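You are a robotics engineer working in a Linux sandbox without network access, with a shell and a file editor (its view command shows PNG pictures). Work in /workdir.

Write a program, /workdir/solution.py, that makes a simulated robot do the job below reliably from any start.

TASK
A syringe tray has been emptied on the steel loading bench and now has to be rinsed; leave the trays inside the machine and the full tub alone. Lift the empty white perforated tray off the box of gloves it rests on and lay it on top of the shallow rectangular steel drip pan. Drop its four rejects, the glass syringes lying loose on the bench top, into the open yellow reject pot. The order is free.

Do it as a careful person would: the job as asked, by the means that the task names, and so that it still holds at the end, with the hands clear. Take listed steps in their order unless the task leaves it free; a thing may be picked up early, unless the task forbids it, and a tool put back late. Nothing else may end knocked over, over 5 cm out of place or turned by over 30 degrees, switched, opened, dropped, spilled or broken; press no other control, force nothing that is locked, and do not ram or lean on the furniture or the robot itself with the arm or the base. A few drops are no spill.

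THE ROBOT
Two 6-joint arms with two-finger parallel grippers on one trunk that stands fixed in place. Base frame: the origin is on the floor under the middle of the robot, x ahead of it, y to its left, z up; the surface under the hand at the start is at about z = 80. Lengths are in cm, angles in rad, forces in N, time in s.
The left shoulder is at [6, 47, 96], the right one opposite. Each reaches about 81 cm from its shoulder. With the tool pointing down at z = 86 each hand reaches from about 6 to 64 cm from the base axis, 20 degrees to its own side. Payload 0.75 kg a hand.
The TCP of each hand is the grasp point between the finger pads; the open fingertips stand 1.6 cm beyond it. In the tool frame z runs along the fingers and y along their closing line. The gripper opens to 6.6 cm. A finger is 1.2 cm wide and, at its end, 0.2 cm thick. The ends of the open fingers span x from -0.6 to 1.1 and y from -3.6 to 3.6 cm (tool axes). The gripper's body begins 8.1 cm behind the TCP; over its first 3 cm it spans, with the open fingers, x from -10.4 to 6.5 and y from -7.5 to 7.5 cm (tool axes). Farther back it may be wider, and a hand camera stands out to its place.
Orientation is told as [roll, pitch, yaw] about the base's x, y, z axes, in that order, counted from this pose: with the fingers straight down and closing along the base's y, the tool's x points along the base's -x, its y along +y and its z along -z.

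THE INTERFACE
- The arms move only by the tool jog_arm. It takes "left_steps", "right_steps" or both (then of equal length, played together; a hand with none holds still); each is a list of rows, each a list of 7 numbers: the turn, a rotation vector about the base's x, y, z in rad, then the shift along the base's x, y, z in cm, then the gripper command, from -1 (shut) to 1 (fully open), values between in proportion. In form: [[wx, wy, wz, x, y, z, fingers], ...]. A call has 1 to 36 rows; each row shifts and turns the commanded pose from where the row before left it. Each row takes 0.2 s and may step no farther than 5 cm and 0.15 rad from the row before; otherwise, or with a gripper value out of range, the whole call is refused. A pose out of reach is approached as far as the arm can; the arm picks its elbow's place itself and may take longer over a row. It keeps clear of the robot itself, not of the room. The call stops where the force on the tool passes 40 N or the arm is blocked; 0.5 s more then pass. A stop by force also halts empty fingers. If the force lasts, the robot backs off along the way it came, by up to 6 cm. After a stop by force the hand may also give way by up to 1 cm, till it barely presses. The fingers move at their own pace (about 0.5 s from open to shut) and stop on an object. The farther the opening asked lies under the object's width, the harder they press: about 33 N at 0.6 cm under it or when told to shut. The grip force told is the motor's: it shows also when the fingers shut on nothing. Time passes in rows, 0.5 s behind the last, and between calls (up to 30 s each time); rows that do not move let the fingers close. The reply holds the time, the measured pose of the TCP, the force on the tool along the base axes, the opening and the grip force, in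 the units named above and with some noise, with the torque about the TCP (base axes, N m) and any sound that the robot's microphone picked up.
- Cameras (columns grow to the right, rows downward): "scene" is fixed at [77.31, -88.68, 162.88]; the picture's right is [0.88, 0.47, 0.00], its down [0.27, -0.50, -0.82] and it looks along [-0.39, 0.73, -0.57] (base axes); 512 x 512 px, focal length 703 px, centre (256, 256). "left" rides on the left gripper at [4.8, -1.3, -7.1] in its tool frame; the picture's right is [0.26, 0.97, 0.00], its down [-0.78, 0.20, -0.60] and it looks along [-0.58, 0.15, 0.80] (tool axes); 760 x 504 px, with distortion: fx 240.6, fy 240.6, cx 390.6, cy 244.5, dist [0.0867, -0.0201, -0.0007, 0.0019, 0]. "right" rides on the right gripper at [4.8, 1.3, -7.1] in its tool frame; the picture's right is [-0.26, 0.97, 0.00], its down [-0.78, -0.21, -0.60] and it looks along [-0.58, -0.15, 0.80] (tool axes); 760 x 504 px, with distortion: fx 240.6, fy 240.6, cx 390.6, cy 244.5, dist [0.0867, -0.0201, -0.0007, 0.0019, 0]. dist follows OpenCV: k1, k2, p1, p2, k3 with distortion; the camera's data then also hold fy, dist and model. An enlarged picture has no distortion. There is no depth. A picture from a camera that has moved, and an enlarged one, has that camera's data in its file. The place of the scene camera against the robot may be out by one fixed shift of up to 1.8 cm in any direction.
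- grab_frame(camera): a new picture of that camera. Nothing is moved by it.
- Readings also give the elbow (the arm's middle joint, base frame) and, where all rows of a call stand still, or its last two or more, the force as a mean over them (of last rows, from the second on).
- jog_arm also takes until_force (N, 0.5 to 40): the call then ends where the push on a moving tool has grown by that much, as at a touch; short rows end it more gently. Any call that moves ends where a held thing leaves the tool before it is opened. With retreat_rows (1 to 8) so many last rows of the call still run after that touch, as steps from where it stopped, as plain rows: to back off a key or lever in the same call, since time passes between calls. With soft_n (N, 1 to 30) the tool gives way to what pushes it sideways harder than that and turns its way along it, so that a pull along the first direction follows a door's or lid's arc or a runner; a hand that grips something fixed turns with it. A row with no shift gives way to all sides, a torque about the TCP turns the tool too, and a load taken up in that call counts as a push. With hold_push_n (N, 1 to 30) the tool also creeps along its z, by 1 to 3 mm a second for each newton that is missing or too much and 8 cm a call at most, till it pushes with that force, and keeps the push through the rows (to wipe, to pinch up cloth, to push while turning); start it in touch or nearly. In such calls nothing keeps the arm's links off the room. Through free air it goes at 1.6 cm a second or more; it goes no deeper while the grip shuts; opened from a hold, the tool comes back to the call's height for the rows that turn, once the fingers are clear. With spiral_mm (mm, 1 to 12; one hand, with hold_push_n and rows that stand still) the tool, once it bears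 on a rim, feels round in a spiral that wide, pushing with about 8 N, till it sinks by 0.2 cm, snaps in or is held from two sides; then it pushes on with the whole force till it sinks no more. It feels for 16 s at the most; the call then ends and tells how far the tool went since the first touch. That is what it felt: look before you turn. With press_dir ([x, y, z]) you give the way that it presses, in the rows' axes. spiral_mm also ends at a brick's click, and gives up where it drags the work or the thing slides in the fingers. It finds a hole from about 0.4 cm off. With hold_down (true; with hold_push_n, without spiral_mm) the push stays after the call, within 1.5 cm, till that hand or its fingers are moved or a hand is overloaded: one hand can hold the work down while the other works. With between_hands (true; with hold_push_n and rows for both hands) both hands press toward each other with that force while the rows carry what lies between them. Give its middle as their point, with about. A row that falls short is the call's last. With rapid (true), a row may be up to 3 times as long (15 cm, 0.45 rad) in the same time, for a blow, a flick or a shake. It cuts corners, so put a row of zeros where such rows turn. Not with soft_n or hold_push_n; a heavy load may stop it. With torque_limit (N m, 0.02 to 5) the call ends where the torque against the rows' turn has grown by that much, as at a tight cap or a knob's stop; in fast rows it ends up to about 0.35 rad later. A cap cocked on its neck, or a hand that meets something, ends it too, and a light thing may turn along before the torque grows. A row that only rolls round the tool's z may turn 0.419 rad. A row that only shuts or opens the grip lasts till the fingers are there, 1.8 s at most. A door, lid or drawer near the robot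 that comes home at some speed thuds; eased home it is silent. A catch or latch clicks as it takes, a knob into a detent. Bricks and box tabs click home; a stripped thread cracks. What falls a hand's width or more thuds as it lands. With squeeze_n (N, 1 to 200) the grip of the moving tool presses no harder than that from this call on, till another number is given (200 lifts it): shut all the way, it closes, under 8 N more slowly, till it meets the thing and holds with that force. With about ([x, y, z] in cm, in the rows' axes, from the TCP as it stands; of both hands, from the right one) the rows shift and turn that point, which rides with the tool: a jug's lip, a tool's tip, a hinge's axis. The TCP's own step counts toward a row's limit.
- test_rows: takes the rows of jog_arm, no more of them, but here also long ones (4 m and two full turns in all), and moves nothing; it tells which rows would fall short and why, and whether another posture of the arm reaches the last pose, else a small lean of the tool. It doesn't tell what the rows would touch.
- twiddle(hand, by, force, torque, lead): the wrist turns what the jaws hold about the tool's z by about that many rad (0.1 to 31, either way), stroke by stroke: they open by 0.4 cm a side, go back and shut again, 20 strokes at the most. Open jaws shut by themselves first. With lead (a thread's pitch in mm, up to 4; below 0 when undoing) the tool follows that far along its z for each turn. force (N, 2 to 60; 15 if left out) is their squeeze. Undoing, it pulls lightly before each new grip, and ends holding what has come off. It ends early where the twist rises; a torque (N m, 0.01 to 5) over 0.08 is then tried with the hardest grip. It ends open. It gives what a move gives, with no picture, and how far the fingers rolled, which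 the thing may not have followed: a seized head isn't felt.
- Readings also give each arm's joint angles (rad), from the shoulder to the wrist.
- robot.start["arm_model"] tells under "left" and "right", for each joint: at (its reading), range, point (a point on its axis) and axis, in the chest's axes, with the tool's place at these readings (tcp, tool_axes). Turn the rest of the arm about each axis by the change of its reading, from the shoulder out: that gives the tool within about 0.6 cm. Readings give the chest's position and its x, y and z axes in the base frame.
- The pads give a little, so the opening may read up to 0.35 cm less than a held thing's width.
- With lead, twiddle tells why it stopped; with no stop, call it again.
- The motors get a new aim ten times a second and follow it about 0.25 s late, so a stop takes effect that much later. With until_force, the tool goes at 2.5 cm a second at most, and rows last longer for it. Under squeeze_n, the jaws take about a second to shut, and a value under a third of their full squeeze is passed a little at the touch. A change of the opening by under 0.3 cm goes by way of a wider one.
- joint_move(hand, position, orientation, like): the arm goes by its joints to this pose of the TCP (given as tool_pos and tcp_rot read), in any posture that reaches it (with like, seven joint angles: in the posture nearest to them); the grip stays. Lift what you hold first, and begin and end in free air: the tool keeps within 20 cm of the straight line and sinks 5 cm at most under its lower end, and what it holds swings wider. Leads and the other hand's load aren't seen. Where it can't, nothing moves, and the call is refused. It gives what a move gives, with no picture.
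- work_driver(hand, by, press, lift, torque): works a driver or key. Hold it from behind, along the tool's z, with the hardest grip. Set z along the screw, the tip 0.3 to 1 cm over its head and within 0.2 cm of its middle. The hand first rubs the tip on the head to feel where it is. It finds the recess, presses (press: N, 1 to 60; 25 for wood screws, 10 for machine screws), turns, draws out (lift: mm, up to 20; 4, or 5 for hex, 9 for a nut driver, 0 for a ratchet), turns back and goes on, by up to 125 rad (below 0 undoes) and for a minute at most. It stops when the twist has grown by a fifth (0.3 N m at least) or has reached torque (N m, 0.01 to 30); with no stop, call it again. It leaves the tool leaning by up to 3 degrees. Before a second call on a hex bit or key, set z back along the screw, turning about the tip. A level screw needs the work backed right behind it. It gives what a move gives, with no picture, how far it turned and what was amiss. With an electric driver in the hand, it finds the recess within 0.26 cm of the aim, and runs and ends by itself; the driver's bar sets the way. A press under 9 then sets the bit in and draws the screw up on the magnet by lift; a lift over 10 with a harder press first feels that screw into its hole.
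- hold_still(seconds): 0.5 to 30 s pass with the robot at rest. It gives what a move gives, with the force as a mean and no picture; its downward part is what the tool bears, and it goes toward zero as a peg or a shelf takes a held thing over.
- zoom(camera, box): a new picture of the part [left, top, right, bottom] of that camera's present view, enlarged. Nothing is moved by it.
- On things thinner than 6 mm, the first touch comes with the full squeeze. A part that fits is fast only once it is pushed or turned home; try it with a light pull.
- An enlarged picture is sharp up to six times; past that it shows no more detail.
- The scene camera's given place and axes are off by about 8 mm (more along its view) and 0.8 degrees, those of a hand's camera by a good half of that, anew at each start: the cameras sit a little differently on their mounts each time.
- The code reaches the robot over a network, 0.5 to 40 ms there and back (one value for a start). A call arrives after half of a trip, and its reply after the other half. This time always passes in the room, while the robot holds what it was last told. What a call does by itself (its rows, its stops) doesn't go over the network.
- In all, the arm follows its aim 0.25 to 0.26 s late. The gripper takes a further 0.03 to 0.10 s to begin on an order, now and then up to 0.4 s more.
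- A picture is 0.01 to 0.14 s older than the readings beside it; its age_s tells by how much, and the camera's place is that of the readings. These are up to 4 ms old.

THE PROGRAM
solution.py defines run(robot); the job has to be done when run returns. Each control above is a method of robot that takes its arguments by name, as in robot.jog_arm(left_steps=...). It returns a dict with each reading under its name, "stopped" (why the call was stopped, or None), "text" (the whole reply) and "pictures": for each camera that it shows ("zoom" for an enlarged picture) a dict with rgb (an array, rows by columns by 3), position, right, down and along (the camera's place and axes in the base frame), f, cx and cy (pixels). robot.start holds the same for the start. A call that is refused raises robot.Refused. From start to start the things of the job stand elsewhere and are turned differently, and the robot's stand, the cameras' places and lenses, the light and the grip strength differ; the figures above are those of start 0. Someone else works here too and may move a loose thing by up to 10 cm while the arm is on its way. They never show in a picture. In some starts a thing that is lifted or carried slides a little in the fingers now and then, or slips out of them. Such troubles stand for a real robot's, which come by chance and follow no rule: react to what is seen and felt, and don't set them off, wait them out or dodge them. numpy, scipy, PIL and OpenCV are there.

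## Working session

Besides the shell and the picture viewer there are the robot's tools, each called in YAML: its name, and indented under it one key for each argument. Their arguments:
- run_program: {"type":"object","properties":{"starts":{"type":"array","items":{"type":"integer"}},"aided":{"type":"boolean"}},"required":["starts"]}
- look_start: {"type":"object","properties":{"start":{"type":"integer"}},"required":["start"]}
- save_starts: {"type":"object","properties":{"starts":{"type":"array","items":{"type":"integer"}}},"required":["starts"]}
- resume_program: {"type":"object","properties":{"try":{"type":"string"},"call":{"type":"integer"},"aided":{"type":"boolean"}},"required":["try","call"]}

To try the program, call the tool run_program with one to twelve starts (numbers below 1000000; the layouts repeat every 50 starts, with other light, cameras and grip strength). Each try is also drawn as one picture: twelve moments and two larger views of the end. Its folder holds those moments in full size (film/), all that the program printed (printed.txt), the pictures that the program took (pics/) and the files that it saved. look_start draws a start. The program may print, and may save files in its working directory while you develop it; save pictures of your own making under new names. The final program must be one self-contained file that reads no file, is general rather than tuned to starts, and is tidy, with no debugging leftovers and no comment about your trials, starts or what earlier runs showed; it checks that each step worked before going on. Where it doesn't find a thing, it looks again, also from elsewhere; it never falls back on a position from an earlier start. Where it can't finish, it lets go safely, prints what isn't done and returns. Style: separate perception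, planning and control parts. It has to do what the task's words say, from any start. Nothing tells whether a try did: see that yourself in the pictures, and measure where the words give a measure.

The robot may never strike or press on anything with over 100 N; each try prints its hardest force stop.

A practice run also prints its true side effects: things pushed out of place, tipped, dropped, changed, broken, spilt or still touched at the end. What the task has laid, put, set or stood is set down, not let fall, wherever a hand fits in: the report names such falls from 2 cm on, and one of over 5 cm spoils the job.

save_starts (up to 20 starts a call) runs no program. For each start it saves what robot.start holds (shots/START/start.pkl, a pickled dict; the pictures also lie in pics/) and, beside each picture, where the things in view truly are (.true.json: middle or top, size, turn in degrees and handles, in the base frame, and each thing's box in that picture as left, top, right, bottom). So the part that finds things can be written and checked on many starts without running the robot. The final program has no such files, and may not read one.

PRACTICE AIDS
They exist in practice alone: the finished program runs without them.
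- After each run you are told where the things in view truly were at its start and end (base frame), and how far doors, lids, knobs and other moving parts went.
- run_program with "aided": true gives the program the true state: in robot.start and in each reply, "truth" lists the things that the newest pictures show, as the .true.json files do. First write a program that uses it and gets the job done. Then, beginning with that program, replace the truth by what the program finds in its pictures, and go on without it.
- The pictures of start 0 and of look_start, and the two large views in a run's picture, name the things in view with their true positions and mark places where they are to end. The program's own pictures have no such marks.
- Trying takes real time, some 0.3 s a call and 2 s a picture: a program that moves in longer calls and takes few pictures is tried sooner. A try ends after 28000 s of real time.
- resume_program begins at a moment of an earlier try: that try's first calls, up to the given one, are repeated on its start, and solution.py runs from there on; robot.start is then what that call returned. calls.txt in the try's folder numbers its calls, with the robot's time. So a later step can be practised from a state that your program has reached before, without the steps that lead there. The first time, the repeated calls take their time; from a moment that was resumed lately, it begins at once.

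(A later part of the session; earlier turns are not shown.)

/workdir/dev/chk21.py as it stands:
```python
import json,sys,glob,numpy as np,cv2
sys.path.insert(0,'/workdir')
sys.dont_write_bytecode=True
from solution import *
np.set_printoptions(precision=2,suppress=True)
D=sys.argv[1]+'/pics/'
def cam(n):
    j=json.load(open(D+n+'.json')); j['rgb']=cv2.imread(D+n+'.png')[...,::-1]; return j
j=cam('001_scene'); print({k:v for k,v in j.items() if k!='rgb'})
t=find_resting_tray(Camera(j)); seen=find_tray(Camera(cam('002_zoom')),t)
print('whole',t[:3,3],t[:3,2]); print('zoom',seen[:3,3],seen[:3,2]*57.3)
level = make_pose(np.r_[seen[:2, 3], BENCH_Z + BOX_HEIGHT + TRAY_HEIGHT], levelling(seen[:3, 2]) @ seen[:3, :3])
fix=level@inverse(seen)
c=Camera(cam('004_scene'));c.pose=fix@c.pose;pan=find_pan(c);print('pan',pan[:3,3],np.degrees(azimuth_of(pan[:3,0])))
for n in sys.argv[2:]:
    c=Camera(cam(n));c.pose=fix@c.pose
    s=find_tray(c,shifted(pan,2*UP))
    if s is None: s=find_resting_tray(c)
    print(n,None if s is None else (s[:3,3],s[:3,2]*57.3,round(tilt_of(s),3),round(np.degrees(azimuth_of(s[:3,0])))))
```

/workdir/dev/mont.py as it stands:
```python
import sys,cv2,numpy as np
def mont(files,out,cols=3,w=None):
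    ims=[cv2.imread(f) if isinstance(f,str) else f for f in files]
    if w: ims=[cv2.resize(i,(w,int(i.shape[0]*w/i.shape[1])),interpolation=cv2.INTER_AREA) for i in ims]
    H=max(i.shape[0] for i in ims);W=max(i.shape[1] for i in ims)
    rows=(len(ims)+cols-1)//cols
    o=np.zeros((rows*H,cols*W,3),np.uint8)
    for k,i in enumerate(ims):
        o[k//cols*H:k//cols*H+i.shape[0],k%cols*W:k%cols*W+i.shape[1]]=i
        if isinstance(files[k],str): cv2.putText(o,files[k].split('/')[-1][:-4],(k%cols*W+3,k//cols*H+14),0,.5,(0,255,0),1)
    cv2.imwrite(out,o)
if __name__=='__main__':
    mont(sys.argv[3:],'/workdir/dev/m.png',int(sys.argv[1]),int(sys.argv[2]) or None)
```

View /workdir/runs/039_start4043/film.png

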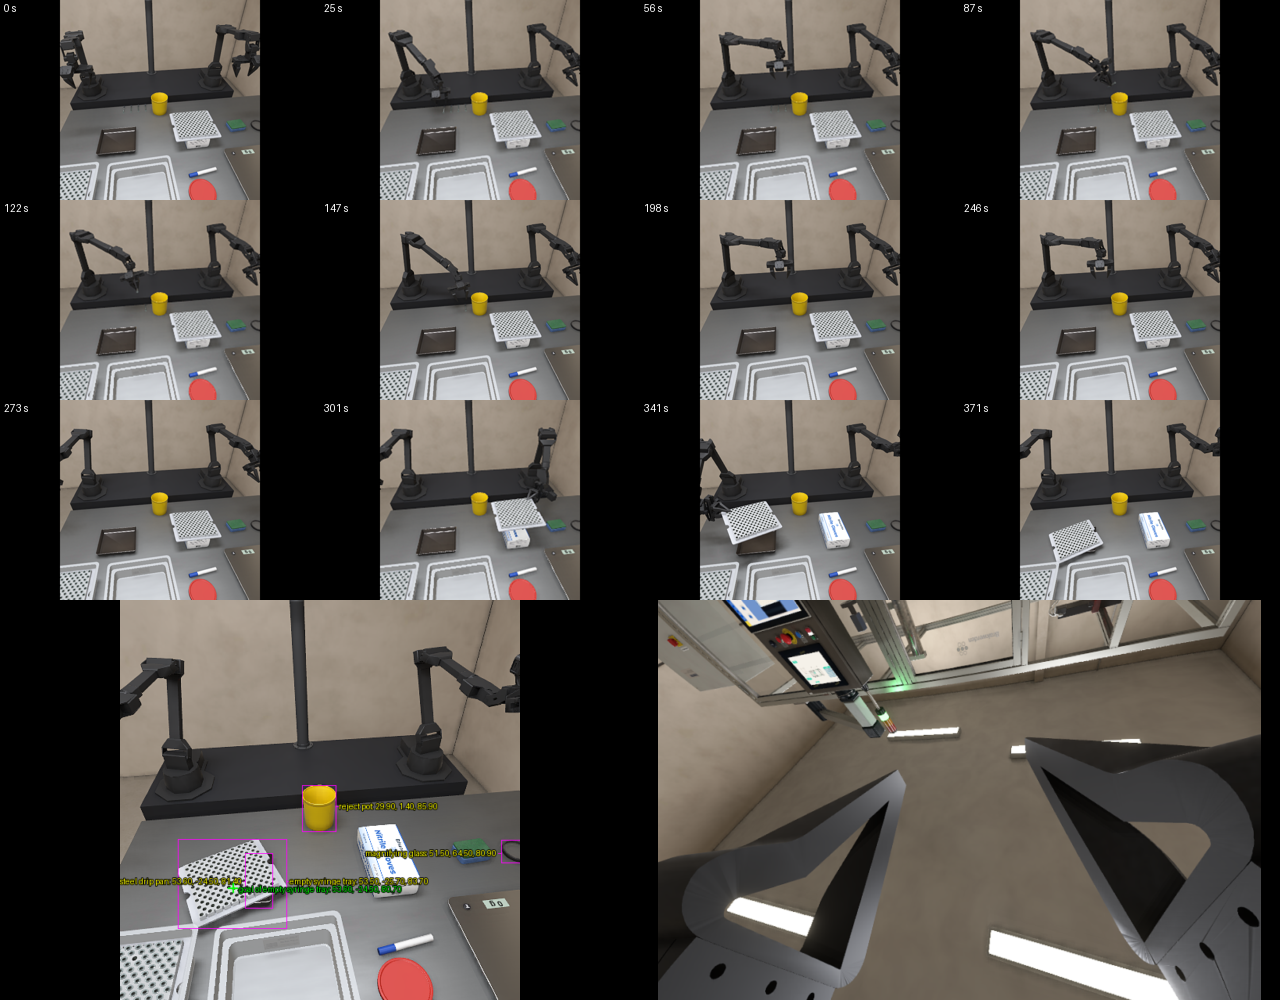

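```bash
cd /workdir/dev; R=../runs; python3 mont.py 3 560 $R/039_start4043/pics/136_right.png $(ls $R/039_start4043/pics/*_right.png | sed -n 23p) $R/039_start4031/pics/216_right.png $R/039_start4031/pics/220_right.png $R/039_start4031/pics/228_right.png $R/039_start4031/pics/214_zoom.png $R/039_start4031/pics/260_zoom.png $R/039_start5046/pics/181_zoom.png $R/039_start5046/pics/194_zoom.png; cat surv.py | head -40
```

```text
import json,sys,glob,numpy as np,cv2
sys.path.insert(0,'/workdir'); sys.dont_write_bytecode=True
from solution import *
np.set_printoptions(precision=1,suppress=True)
def cam(f):
    j=json.load(open(f[:-4]+'.json')); j['rgb']=cv2.imread(f)[...,::-1]; return Camera(j)
if __name__=='__main__':
  for D in sys.argv[1:]:
    print(D)
    for f in sorted(glob.glob(D+'/pics/*_left.png')+glob.glob(D+'/pics/*_right.png')):
        c=cam(f); e=c.pose[:3,3]
        if c.pose[2,2]>-0.5 or '000_' in f: continue
        if e[2]>108:
            S=find_syringes(c,e[:2]+[8,0],(16,22))
            v=[SyringeView(c,s,6).evidence([0,0,0]) for s in S]
            print(' ',f.split('/')[-1],e,[(s[:2,3].round(1).tolist(),round(np.degrees(azimuth_of(s[:3,0]))),np.ravel(x).round(3).tolist()) for s,x in zip(S,v)])
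        else: print('    ',f.split('/')[-1],e)
```

View /workdir/dev/m.png

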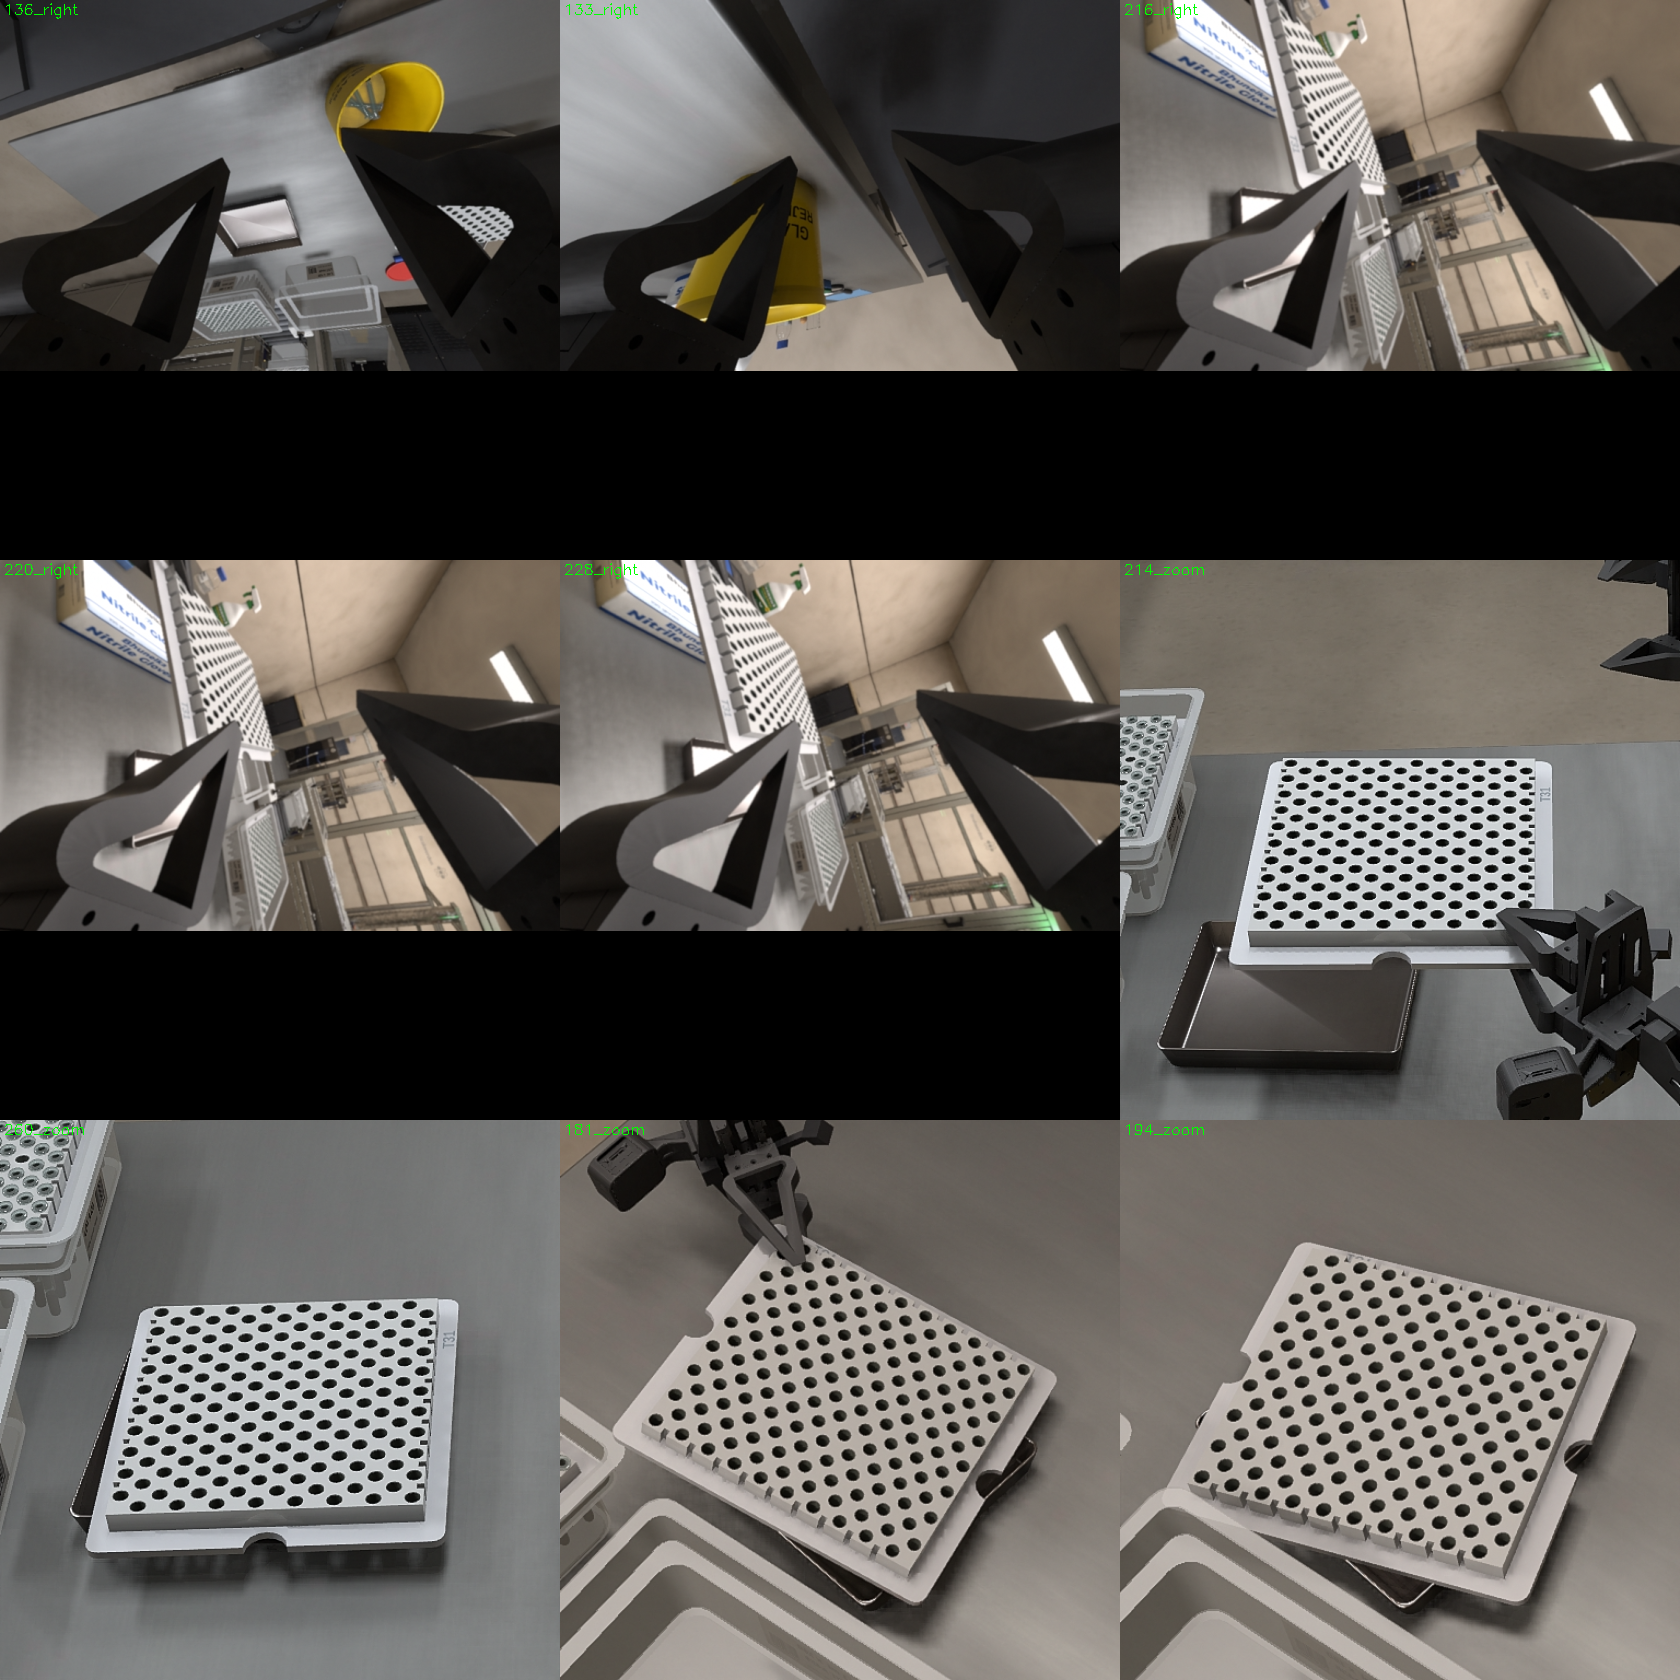

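```bash
cd /workdir/dev; R=../runs; python3 mont.py 3 560 $R/039_start5046/pics/181_zoom.png $R/039_start5046/pics/187_zoom.png $R/039_start5046/pics/194_zoom.png $(ls $R/039_start4046/pics/*_zoom.png | tail -3) ; tail -16 $R/039_start5046/calls.txt | tr '\n' ';'; for s in 5046 4046 4031 5031 4029 4004 4003; do python3 chk21.py $R/039_start$s $(ls $R/039_start$s/pics/*_zoom.png | tail -3 | xargs -n1 basename | sed 's/.png//') | tail -4; done
```

```text
154 251.1 s zoom;155 252.7 s jog_arm;156 252.7 s zoom;157 254.6 s jog_arm;158 254.6 s zoom;159 258.9 s jog_arm;160 261.3 s jog_arm;161 263.2 s jog_arm;162 264.7 s jog_arm;163 264.7 s zoom;164 268.6 s jog_arm;165 270.1 s jog_arm;166 277.9 s jog_arm;167 280.5 s jog_arm;168 280.5 s grab_frame;169 281.1 s zoom;pan [ 56.77 -17.82  82.8 ] 174.69690240154816
181_zoom (array([ 56.03, -18.62,  88.14]), array([-6.67, 14.1 , 55.14]), np.float64(0.276), -167)
187_zoom (array([ 55.65, -17.93,  84.78]), array([-0.13,  0.05, 57.3 ]), np.float64(0.002), -160)
194_zoom (array([ 55.65, -17.92,  84.79]), array([-0.13,  0.03, 57.3 ]), np.float64(0.002), -160)
pan [ 60.24 -14.68  82.8 ] 174.6785747291669
196_zoom (array([ 58.94, -16.07,  86.76]), array([ 4.77,  6.24, 56.76]), np.float64(0.138), -179)
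201_zoom (array([ 58.93, -16.27,  84.62]), array([-0.39, -0.73, 57.29]), np.float64(0.014), -178)
208_zoom (array([ 58.93, -16.28,  84.63]), array([-0.4 , -0.7 , 57.29]), np.float64(0.014), -178)
pan [ 62.09 -11.6   82.8 ] 85.65950194771361
248_zoom (array([ 60.83, -12.9 ,  87.35]), array([ 7.1 ,  8.32, 56.25]), np.float64(0.192), 0)
253_zoom (array([ 60.54, -12.2 ,  84.59]), array([-0.63, -0.03, 57.3 ]), np.float64(0.011), 0)
260_zoom (array([ 60.53, -12.19,  84.6 ]), array([-0.63, -0.01, 57.3 ]), np.float64(0.011), 0)
pan [ 65.35 -14.86  82.8 ] 85.45145725049112
170_zoom (array([ 64.16, -16.16,  87.46]), array([ 7.25,  8.47, 56.21]), np.float64(0.196), 0)
176_zoom (array([ 63.6 , -15.13,  84.56]), array([-0.57, -0.06, 57.3 ]), np.float64(0.01), -2)
183_zoom (array([ 63.59, -15.14,  84.56]), array([-0.54, -0.05, 57.3 ]), np.float64(0.01), -2)
pan [60.07  0.38 82.8 ] 5.4751450777833375
188_zoom (array([58.8 , -0.89, 87.59]), array([ 6.89,  8.18, 56.29]), np.float64(0.188), 0)
193_zoom (array([59.02, -1.21, 84.83]), array([-1.06, -0.44, 57.29]), np.float64(0.02), 0)
199_zoom (array([59.02, -1.21, 84.84]), array([-1.06, -0.47, 57.29]), np.float64(0.02), 0)
pan [60.48 -9.01 82.8 ] 8.982991228412697
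160_zoom (array([ 59.17, -10.17,  87.43]), array([ 7.21,  8.32, 56.23]), np.float64(0.193), 0)
166_zoom (array([ 59.2 , -10.44,  84.72]), array([-0.62, -0.56, 57.29]), np.float64(0.015), 0)
172_zoom (array([ 59.2 , -10.44,  84.73]), array([-0.64, -0.58, 57.29]), np.float64(0.015), 0)
pan [ 59.95 -13.38  82.8 ] 137.6011304819107
188_zoom (array([ 58.66, -14.78,  87.13]), array([ 7.57,  8.12, 56.21]), np.float64(0.195), 179)
193_zoom (array([ 58.6 , -14.83,  84.68]), array([-0.14, -0.06, 57.3 ]), np.float64(0.003), -180)
200_zoom (array([ 58.61, -14.84,  84.68]), array([-0.13, -0.07, 57.3 ]), np.float64(0.003), -180)
```

View /workdir/dev/m.png

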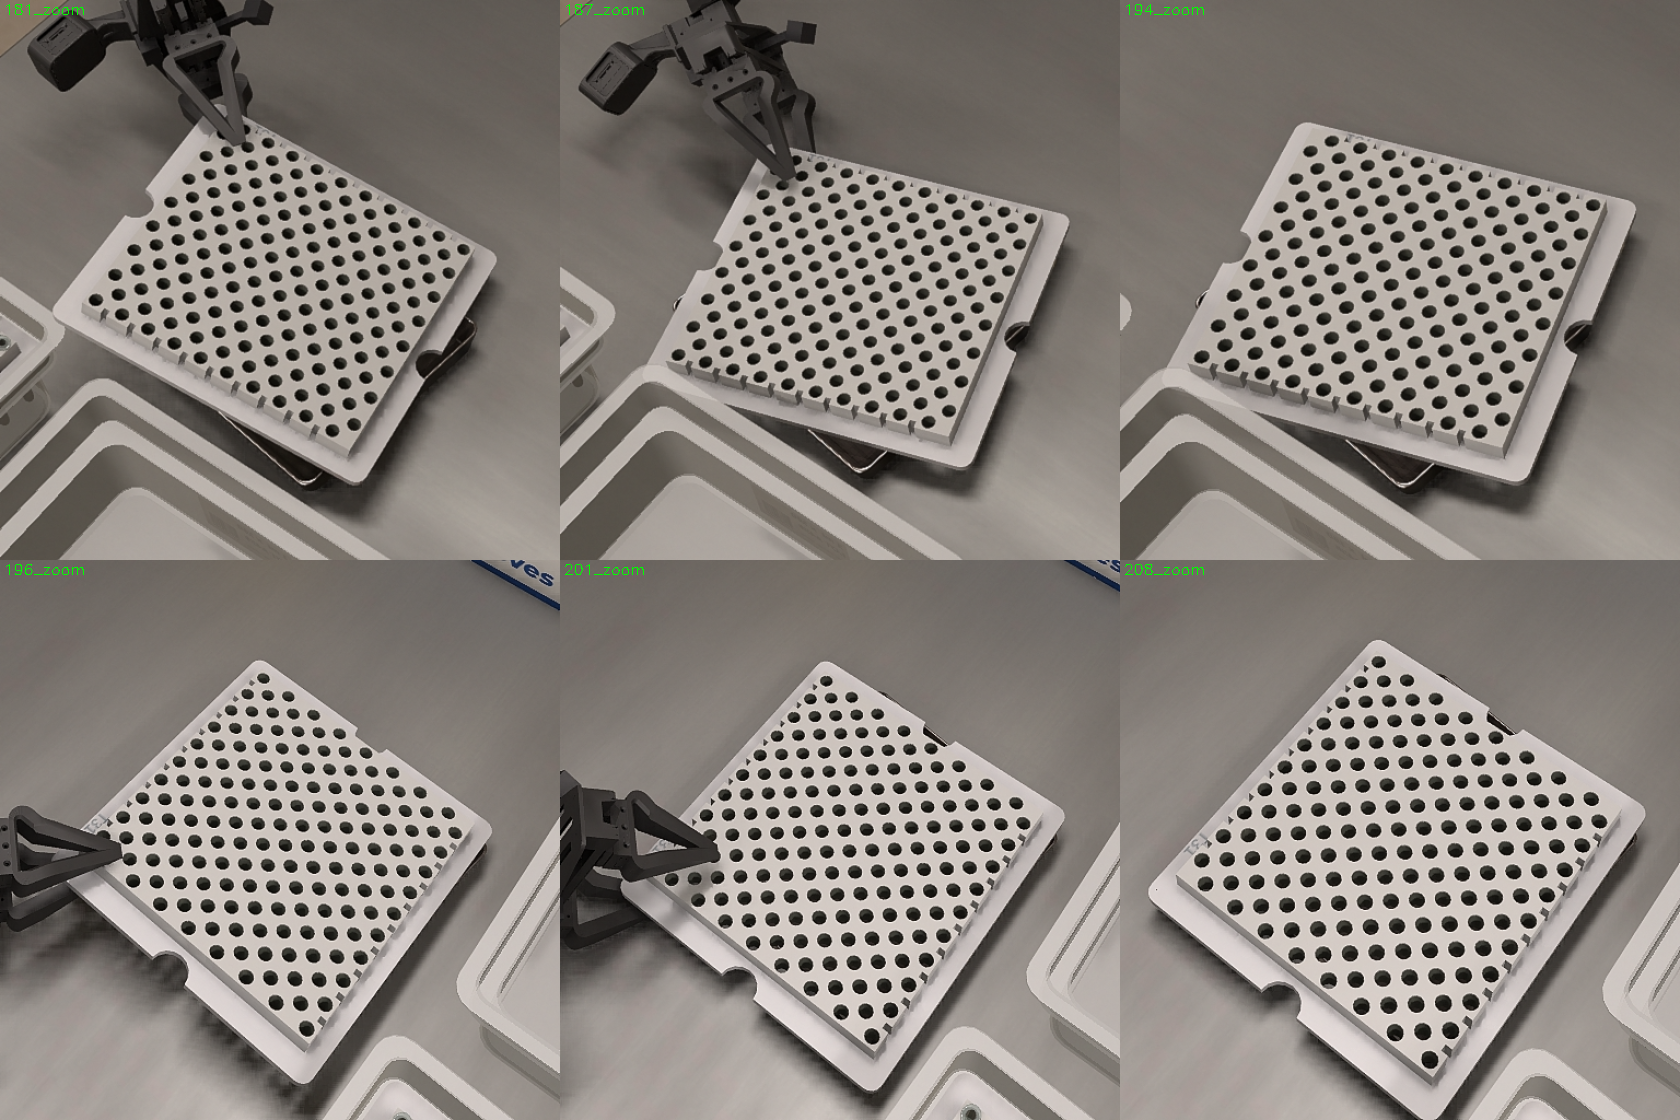

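```bash
cd /workdir/dev; ls; ls src; wc -l src/*.py ../solution.py; cp ../solution.py final_v14.py; rm -rf src_v14; cp -r src src_v14; grep -n "no good hold\|def squeeze\|poor" src/*.py
```

```text
D.pkl
H.pkl
HT.pkl
MC.pkl
N.pkl
P.pkl
S.pkl
build.sh
cache
cache_028_start3009.pkl
cache_028_start3010.pkl
cache_028_start3011.pkl
cache_028_start3012.pkl
cache_028_start3013.pkl
cache_028_start3014.pkl
cache_028_start3015.pkl
cache_028_start3016.pkl
cache_028_start3017.pkl
cache_028_start3018.pkl
cache_028_start3035.pkl
cache_028_start38.pkl
cache_033_start3021.pkl
cache_033_start3022.pkl
cache_033_start3023.pkl
cache_033_start3024.pkl
cache_033_start3025.pkl
cache_033_start3026.pkl
cache_033_start3027.pkl
cache_033_start3028.pkl
cache_033_start3029.pkl
cache_033_start3030.pkl
cache_033_start3031.pkl
cache_033_start3032.pkl
cache_034_start40.pkl
cache_034_start41.pkl
cache_034_start42.pkl
cache_034_start43.pkl
cache_034_start44.pkl
cache_034_start45.pkl
cache_034_start46.pkl
cache_034_start47.pkl
cache_034_start48.pkl
cache_034_start49.pkl
cache_039_start4003.pkl
cache_039_start4004.pkl
cache_039_start4012.pkl
cache_039_start4017.pkl
cache_039_start4021.pkl
cache_039_start4027.pkl
cache_039_start4029.pkl
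cache_039_start4031.pkl
cache_039_start4043.pkl
cache_039_start4046.pkl
cache_039_start5031.pkl
cache_039_start5046.pkl
cam.py
chk21.py
chk46.py
common.py
cover.py
cover2.py
dist.py
e1.py
e2.py
e3.py
e4.py
e5.py
e6.py
e7.py
e8.py
e9.py
ed.py
final_v10.py
final_v11.py
final_v12.py
final_v13.py
final_v8.py
final_v9.py
fix1.py
fix2.py
fix3.py
fix4.py
handviews.py
hide1.py
hide2.pkl
hide2.py
hide3.py
inj_out.py
lat.py
layeval.py
laytilt.py
lib0.py
m.png
m2.png
mask.png
mont.py
old_x_arm.py
ov.py
p1.py
p2.py
p3.py
rim1.py
rim2.py
rim3.pkl
rim3.py
rim4.py
runcam.py
src
src_v1
src_v10
src_v11
src_v12
src_v13
src_v2
src_v3
src_v4
src_v5
src_v6
src_v7
src_v8
src_v9
summ.py
summ2.py
summ3.py
surv.py
syrviews.py
t1.py
t10.py
t11.py
t12.py
t13.py
t14.py
t15.py
t16.py
t17.py
t18.py
t19.py
t2.py
t20.py
t21.py
t22.py
t23.py
t24.py
t25.py
t26.py
t27.py
t28.py
t29.py
t3.py
t30.py
t31.py
t32.py
t33.py
t34.py
t35.py
t36.py
t37.py
t38.py
t39.py
t4.py
t5.py
t6.py
t7.py
t8.py
t9.py
tidy1.py
tidy2.py
tidy3.py
tip27.py
tipall.py
tubs.py
unused.py
a_geom.py
b_cam.py
c_tray.py
d_syringe.py
e_pot.py
f_pan.py
k_kin.py
l_room.py
m_plan.py
n_trayplan.py
p_arm.py
q_place.py
r_syringes.py
s_tray.py
x_debug.py
   132 src/a_geom.py
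   105 src/b_cam.py
   168 src/c_tray.py
    96 src/d_syringe.py
    53 src/e_pot.py
    80 src/f_pan.py
    70 src/k_kin.py
    91 src/l_room.py
   113 src/m_plan.py
   114 src/n_trayplan.py
   122 src/p_arm.py
   123 src/q_place.py
   190 src/r_syringes.py
   276 src/s_tray.py
    14 src/x_debug.py
  1707 ../solution.py
  3454 total
src/s_tray.py:105:    def squeeze(self, arm, deeper=0.0):
src/s_tray.py:125:        raise Setback("the fingers have no good hold on the tray")
```

```bash
cd /workdir/dev; cat src/s_tray.py
```

```text
class TrayJob:
    """Brings the tray from its box onto the drip pan."""

    def __init__(self, place):
        self.place, self.layout = place, place.layout
        self.holder = None
        self.lifted = self.finished = False
        self.tries = {"left": 0, "right": 0}
        self.finger_gap = FINGER_GAP

    def run(self):
        """Works until the tray is seen on the pan, or too many steps have failed."""
        for _ in range(7):
            if self.place.attempt(self.next_step):
                self.finished = True
                return
            self.place.attempt(self.draw_out)
        for _ in range(3):
            if self.holder is not None and not self.place.attempt(self.put_back):
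                self.place.attempt(self.draw_out)

    def draw_out(self):
        """Opens fingers that are around the tray without holding it, and takes them straight back."""
        for arm in self.place.arms.values():
            if arm is not self.holder and self.layout.distance("tray", arm.pose[None, :3, 3])[0] < 2:
                arm.grip(FULL_OPENING)
                arm.follow([backed(arm.pose, 8)], 1.5)

    def next_step(self):
        """Carries on from wherever the tray is, until it lies on the pan."""
        if self.holder is None:
            self.place.park_free_arms()
            self.place.find_tray()
            if self.lies_on_pan():
                return
            self.pick()
        self.track()
        plans = {side: plan_laying(arm.kinematics, self.layout, side, self.finger_gap)
                 for side, arm in self.place.arms.items()}
        costs = {side: plan[0] + (side != self.holder.side) for side, plan in plans.items() if plan}
        if not costs:
            raise Setback("no arm can reach the pan with the tray")
        side = min(costs, key=costs.get)
        if side != self.holder.side:
            self.hand_over()
        self.lay(plans[side][1])
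        self.place.find_tray()
        show("final tray", self.layout.tray)  #dbg
        if not self.lies_on_pan():
            raise Setback("the tray does not lie well on the pan")

    def lies_on_pan(self):
        tray, pan = self.layout.tray, self.layout.pan
        return pan is not None and length(tray[:2, 3] - pan[:2, 3]) < 3.5 and rests_at(tray, pan[2, 3])

    def sight(self, guess):
        """The tray as the fixed camera sees it near a guess (None if it does not), and the picture."""
        camera = self.place.overview(guess[:3, 3], 20)
        show("scene tray", confirm_tray(camera, guess))  #dbg
        return confirm_tray(camera, guess), camera

    def track(self):
        """Corrects the holding arm's pose by where the tray is seen; tells whether it slides out of the fingers."""
        arm = self.holder
        if arm.width < EMPTY_WIDTH:
            self.holder = None
            arm.grip(FULL_OPENING)
            raise Setback("the tray is not between the fingers")
        seen, camera = self.sight(held_tray(arm.pose, arm.side))
        offset = None
        if seen is not None:
            arm.learn_pose(tray_grasp(seen, arm.side))
            offset = find_fingertip(camera, seen, arm.pose)
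            print('      err', arm.error[0], np.degrees(arm.error[1]), 'tip', offset)  #dbg
        self.layout.tray = held_tray(arm.pose, arm.side)
        return offset is not None and offset @ arm.pose[:3, 2] < -0.9

    def approach(self, arm, view, before, around):
        """Brings open fingers around the tray's corner, after a look at it with the hand's camera."""
        tray = self.layout.tray
        arm.park(self.layout, WRIST_UP)
        arm.opening = FULL_OPENING
        for higher in (0, 2.5):
            arm.travel(shifted(view, higher * UP), self.layout, ALL_THINGS)
            now, _ = self.sight(tray)
            if self.place.pot_has_moved() or (now is not None and length(now[:3, 3] - tray[:3, 3]) > 1.5):
                raise Setback("things have been moved")
            seen = confirm_tray(arm.look(), tray)
            show("hand tray", seen)  #dbg
            if seen is not None and length(seen[:3, 3] - tray[:3, 3]) < FRAME_DOUBT + 2:
                arm.learn_pose(tray @ inverse(seen) @ arm.pose)
                print('      err', arm.error[0], np.degrees(arm.error[1]))  #dbg
                break
        else:
            raise Setback(f"the {arm.side} hand's camera does not see the tray")
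        arm.settle(before, 0.4)
        try:
            arm.follow([nudged(before, 0.6 * pose_gap(before, around)[0], np.zeros(3))], 1.2)
            arm.settle(around, 0.3, 1)
        except Setback:
            arm.follow([before], 1.5)
            raise
        arm.look()  #dbg

    def squeeze(self, arm, deeper=0.0):
        """Pinches the tray's corner, and takes hold anew if the upper fingertip is seen too far in or out."""
        for tries_left in (3, 2, 1, 0):
            start = arm.pose
            arm.grip(0, 4, squeeze_n=200)
            if arm.width < 0.6 * TRAY_HEIGHT:
                break
            tray, camera = self.sight(self.layout.tray)
            if tray is None:
                return
            aim = tray_grasp(tray, arm.side, back=-deeper)
            offset = find_fingertip(camera, tray, aim)
            print('      tip', offset, None if offset is None else offset @ aim[:3, 2])  #dbg
            offset = -1.2 * aim[:3, 2] if offset is None else offset
            depth = offset @ aim[:3, 2]
            if (-0.45 < depth < 0.6 and length(offset) < 1.0) or (depth > -0.7 and not tries_left):
                return
            if tries_left:
                arm.grip(FULL_OPENING)
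                arm.settle(shifted(start, -offset), 0.2, 1)
        raise Setback("the fingers have no good hold on the tray")

    def pitch(self, arm, start, end, openings):
        """Turns the hand about the tray's corner while the grip goes from one opening to another."""
        shift, rotation = pose_gap(start, end)
        for shares in np.arange(1, 10).reshape(3, 3) / 9:
            arm.follow([nudged(start, share * shift, share * rotation) for share in shares], 0.6,
                       np.interp(shares, (0, 1), openings))

    def pick(self):
        """Takes the resting tray by a corner and lifts it."""
        tray = self.layout.tray
        if self.layout.box is None or (not self.lifted and rests_at(tray, BENCH_Z + BOX_HEIGHT)):
            self.layout.box = shifted(tray, -TRAY_HEIGHT * UP)
        if self.layout.pan is None or length(tray[:2, 3] - self.layout.pan[:2, 3]) > 16:
            self.place.find_pan()
        self.place.pot_has_moved()
        plan = plan_tray_pick({side: arm.kinematics for side, arm in self.place.arms.items()}, self.layout, self.tries)
        if plan is None:
            raise Setback("the arms cannot get at both the tray and the pan")
        side, tray, poses, scoop = plan
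        print("   tray plan", scoop, side)  #dbg
        self.tries[side] += 1
        arm, self.layout.tray = self.place.arms[side], tray
        self.approach(arm, *poses)
        if scoop:
            self.pitch(arm, poses[2], laying_poses(self.layout.pan, side, tray)[0], (FULL_OPENING, TRAY_HEIGHT))
        # The fingers settle flat on the tray as it comes off, which draws the upper one back a little.
        self.squeeze(arm, 0.35)
        self.holder, self.lifted = arm, True
        level = flat_pose(tray[:2, 3], tray[2, 3], azimuth_of(tray[:3, 0]))
        arm.follow([shifted(arm.pose, 4 * UP), *[tray_grasp(shifted(level, up * UP), side) for up in (9, 12)]], 1.2)
        if self.track():
            self.put_back()
            raise Setback("the tray slides in the fingers")
        arm.settle(tray_grasp(shifted(level, (HANDOVER_Z - level[2, 3]) * UP), side), 1)

    def carry(self, tray):
        """Brings the held tray to a pose."""
        arm = self.holder
        load = transform(held_tray(np.eye(4), arm.side), TRAY_BODY)
        arm.travel(tray_grasp(tray, arm.side), self.layout, BESIDE_TRAY, load, 2.5)
        self.track()

    def hand_over(self):
        """Passes the tray to the other hand, which takes the other near corner."""
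        giver, taker = self.holder, self.place.other(self.holder)
        giver.follow([tray_grasp(flat_pose(HANDOVER_XY, HANDOVER_Z), giver.side)], 2)
        self.track()
        self.approach(taker, *pinch_poses(self.layout.tray, taker.side, 0))
        self.squeeze(taker)
        self.holder = taker
        giver.grip(FULL_OPENING, 4)
        giver.follow([backed(giver.pose, 8)], 1.5)
        giver.park(self.layout)
        self.track()

    def pan_has_moved(self):
        """Looks for the pan under the held tray; unless it shows in its place, looks again with the tray aside."""
        before, over_pan = self.layout.pan, self.layout.tray
        camera = self.place.overview()
        if pan_shows(self.place.unobstructed(camera), before):
            return False
        for aside in aside_poses(self.holder.kinematics, self.holder.side, before, camera)[:6:2]:
            self.carry(aside)
            pan = find_pan(self.place.unobstructed(self.place.overview()))
            show("pan aside", pan)  #dbg
            if pan is not None:
                self.layout.pan = pan
                break
        else:
            if sum(self.tries.values()) < 2:
                self.put_back()
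                raise Setback("the pan cannot be seen with the tray in hand")
        if length(self.layout.pan[:3, 3] - before[:3, 3]) > 0.8:
            return True
        self.carry(over_pan)
        return False

    def lay(self, rest):
        """Lowers the tray onto the pan, lets its near edge down and draws the fingers out along the bench."""
        arm = self.holder
        touch, release, clear = laying_poses(self.layout.pan, arm.side, rest)
        show("rest", rest)  #dbg
        self.carry(held_tray(shifted(touch, 11 * UP), arm.side))
        if self.pan_has_moved() or self.place.pot_has_moved():
            raise Setback("things have been moved")
        for height in (4, 1.5, 0.2):
            arm.follow([shifted(touch, height * UP)], 1)
            self.track()
            if self.layout.tray[:3, 2] @ heading(azimuth_of(touch[:3, 2])) < 0.5 * LAYING_TILT:
                self.layout.back_edge = min(self.layout.back_edge, transform(rest, TRAY_BODY)[:, 0].max() - 3)
                arm.follow([shifted(arm.pose, (12 - height) * UP)], 1.2)
                raise Setback("the tray's far edge comes down on something")
        on_bench = dict(hold_push_n=2, press_dir=(-UP).tolist())
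        try:
            self.pitch(arm, touch, release, (TRAY_HEIGHT, FULL_OPENING))
            arm.grip(FULL_OPENING, 5, **on_bench)
            arm.look()  #dbg
            seen, _ = self.sight(rest)
            if seen is not None and not rests_at(seen, self.layout.pan[2, 3]):
                raise Setback("the tray does not come to rest on the pan")
        except Setback:
            self.finger_gap += 0.8
            self.place.attempt(self.pitch, arm, arm.pose, touch, (min(arm.width, FULL_OPENING), TRAY_HEIGHT))
            arm.grip(0, 4, squeeze_n=200)
            if arm.width > 0.6 * TRAY_HEIGHT and not self.track():
                arm.follow([shifted(touch, 11 * UP)], 1.2)
                raise
            self.place.attempt(self.pitch, arm, arm.pose, release, (TRAY_HEIGHT, FULL_OPENING))
        self.holder, self.layout.tray = None, rest
        clear = shifted(arm.pose, clear[:3, 3] - release[:3, 3])
        if not self.place.attempt(arm.follow, [clear], 0.6, **on_bench):
            arm.follow([shifted(clear, 0.3 * UP)], 1)
        arm.follow([shifted(arm.pose, 7 * UP)], 2)
        arm.park(self.layout)

    def put_back(self):
        """Sets the held tray down on its box again, with a hand that has room there."""
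        home = shifted(self.layout.box, TRAY_HEIGHT * UP)
        at_home = Layout(home, self.layout.box, self.layout.pan, self.layout.pot)
        if plan_pinch(self.holder.kinematics, at_home, self.holder.side) is None:
            self.hand_over()
        arm = self.holder
        plan = plan_pinch(arm.kinematics, at_home, arm.side)
        if plan is None:
            raise Setback("there is no room to put the tray back")
        _, home, (_, before, around), _ = plan
        self.carry(shifted(home, 10 * UP))
        arm.follow([shifted(around, 6 * UP), shifted(around, 0.5 * UP)], 1)
        self.holder, self.layout.tray = None, home
        arm.grip(FULL_OPENING, 4)
        arm.follow([before], 1.5)


def run(robot):
    """The syringes go first, as the laid tray may overhang them."""
    place = Workplace(robot)
    for step in (place.survey_tray, place.find_pot, place.find_pan):
        place.attempt(step)
    syringes, tray = SyringeJob(place), TrayJob(place)
    syringes.run()
    tray.run()
    if not syringes.finished and tray.holder is None:
        syringes.run()
    place.attempt(place.park_free_arms)
    if not syringes.finished:
        print(f"Not done: only {syringes.done} of the {REJECTS} syringes are known to be in the pot.")
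    if not tray.finished:
        print("Not done: the tray does not lie on the drip pan.")
    if syringes.finished and tray.finished:
        print("Done.")
```

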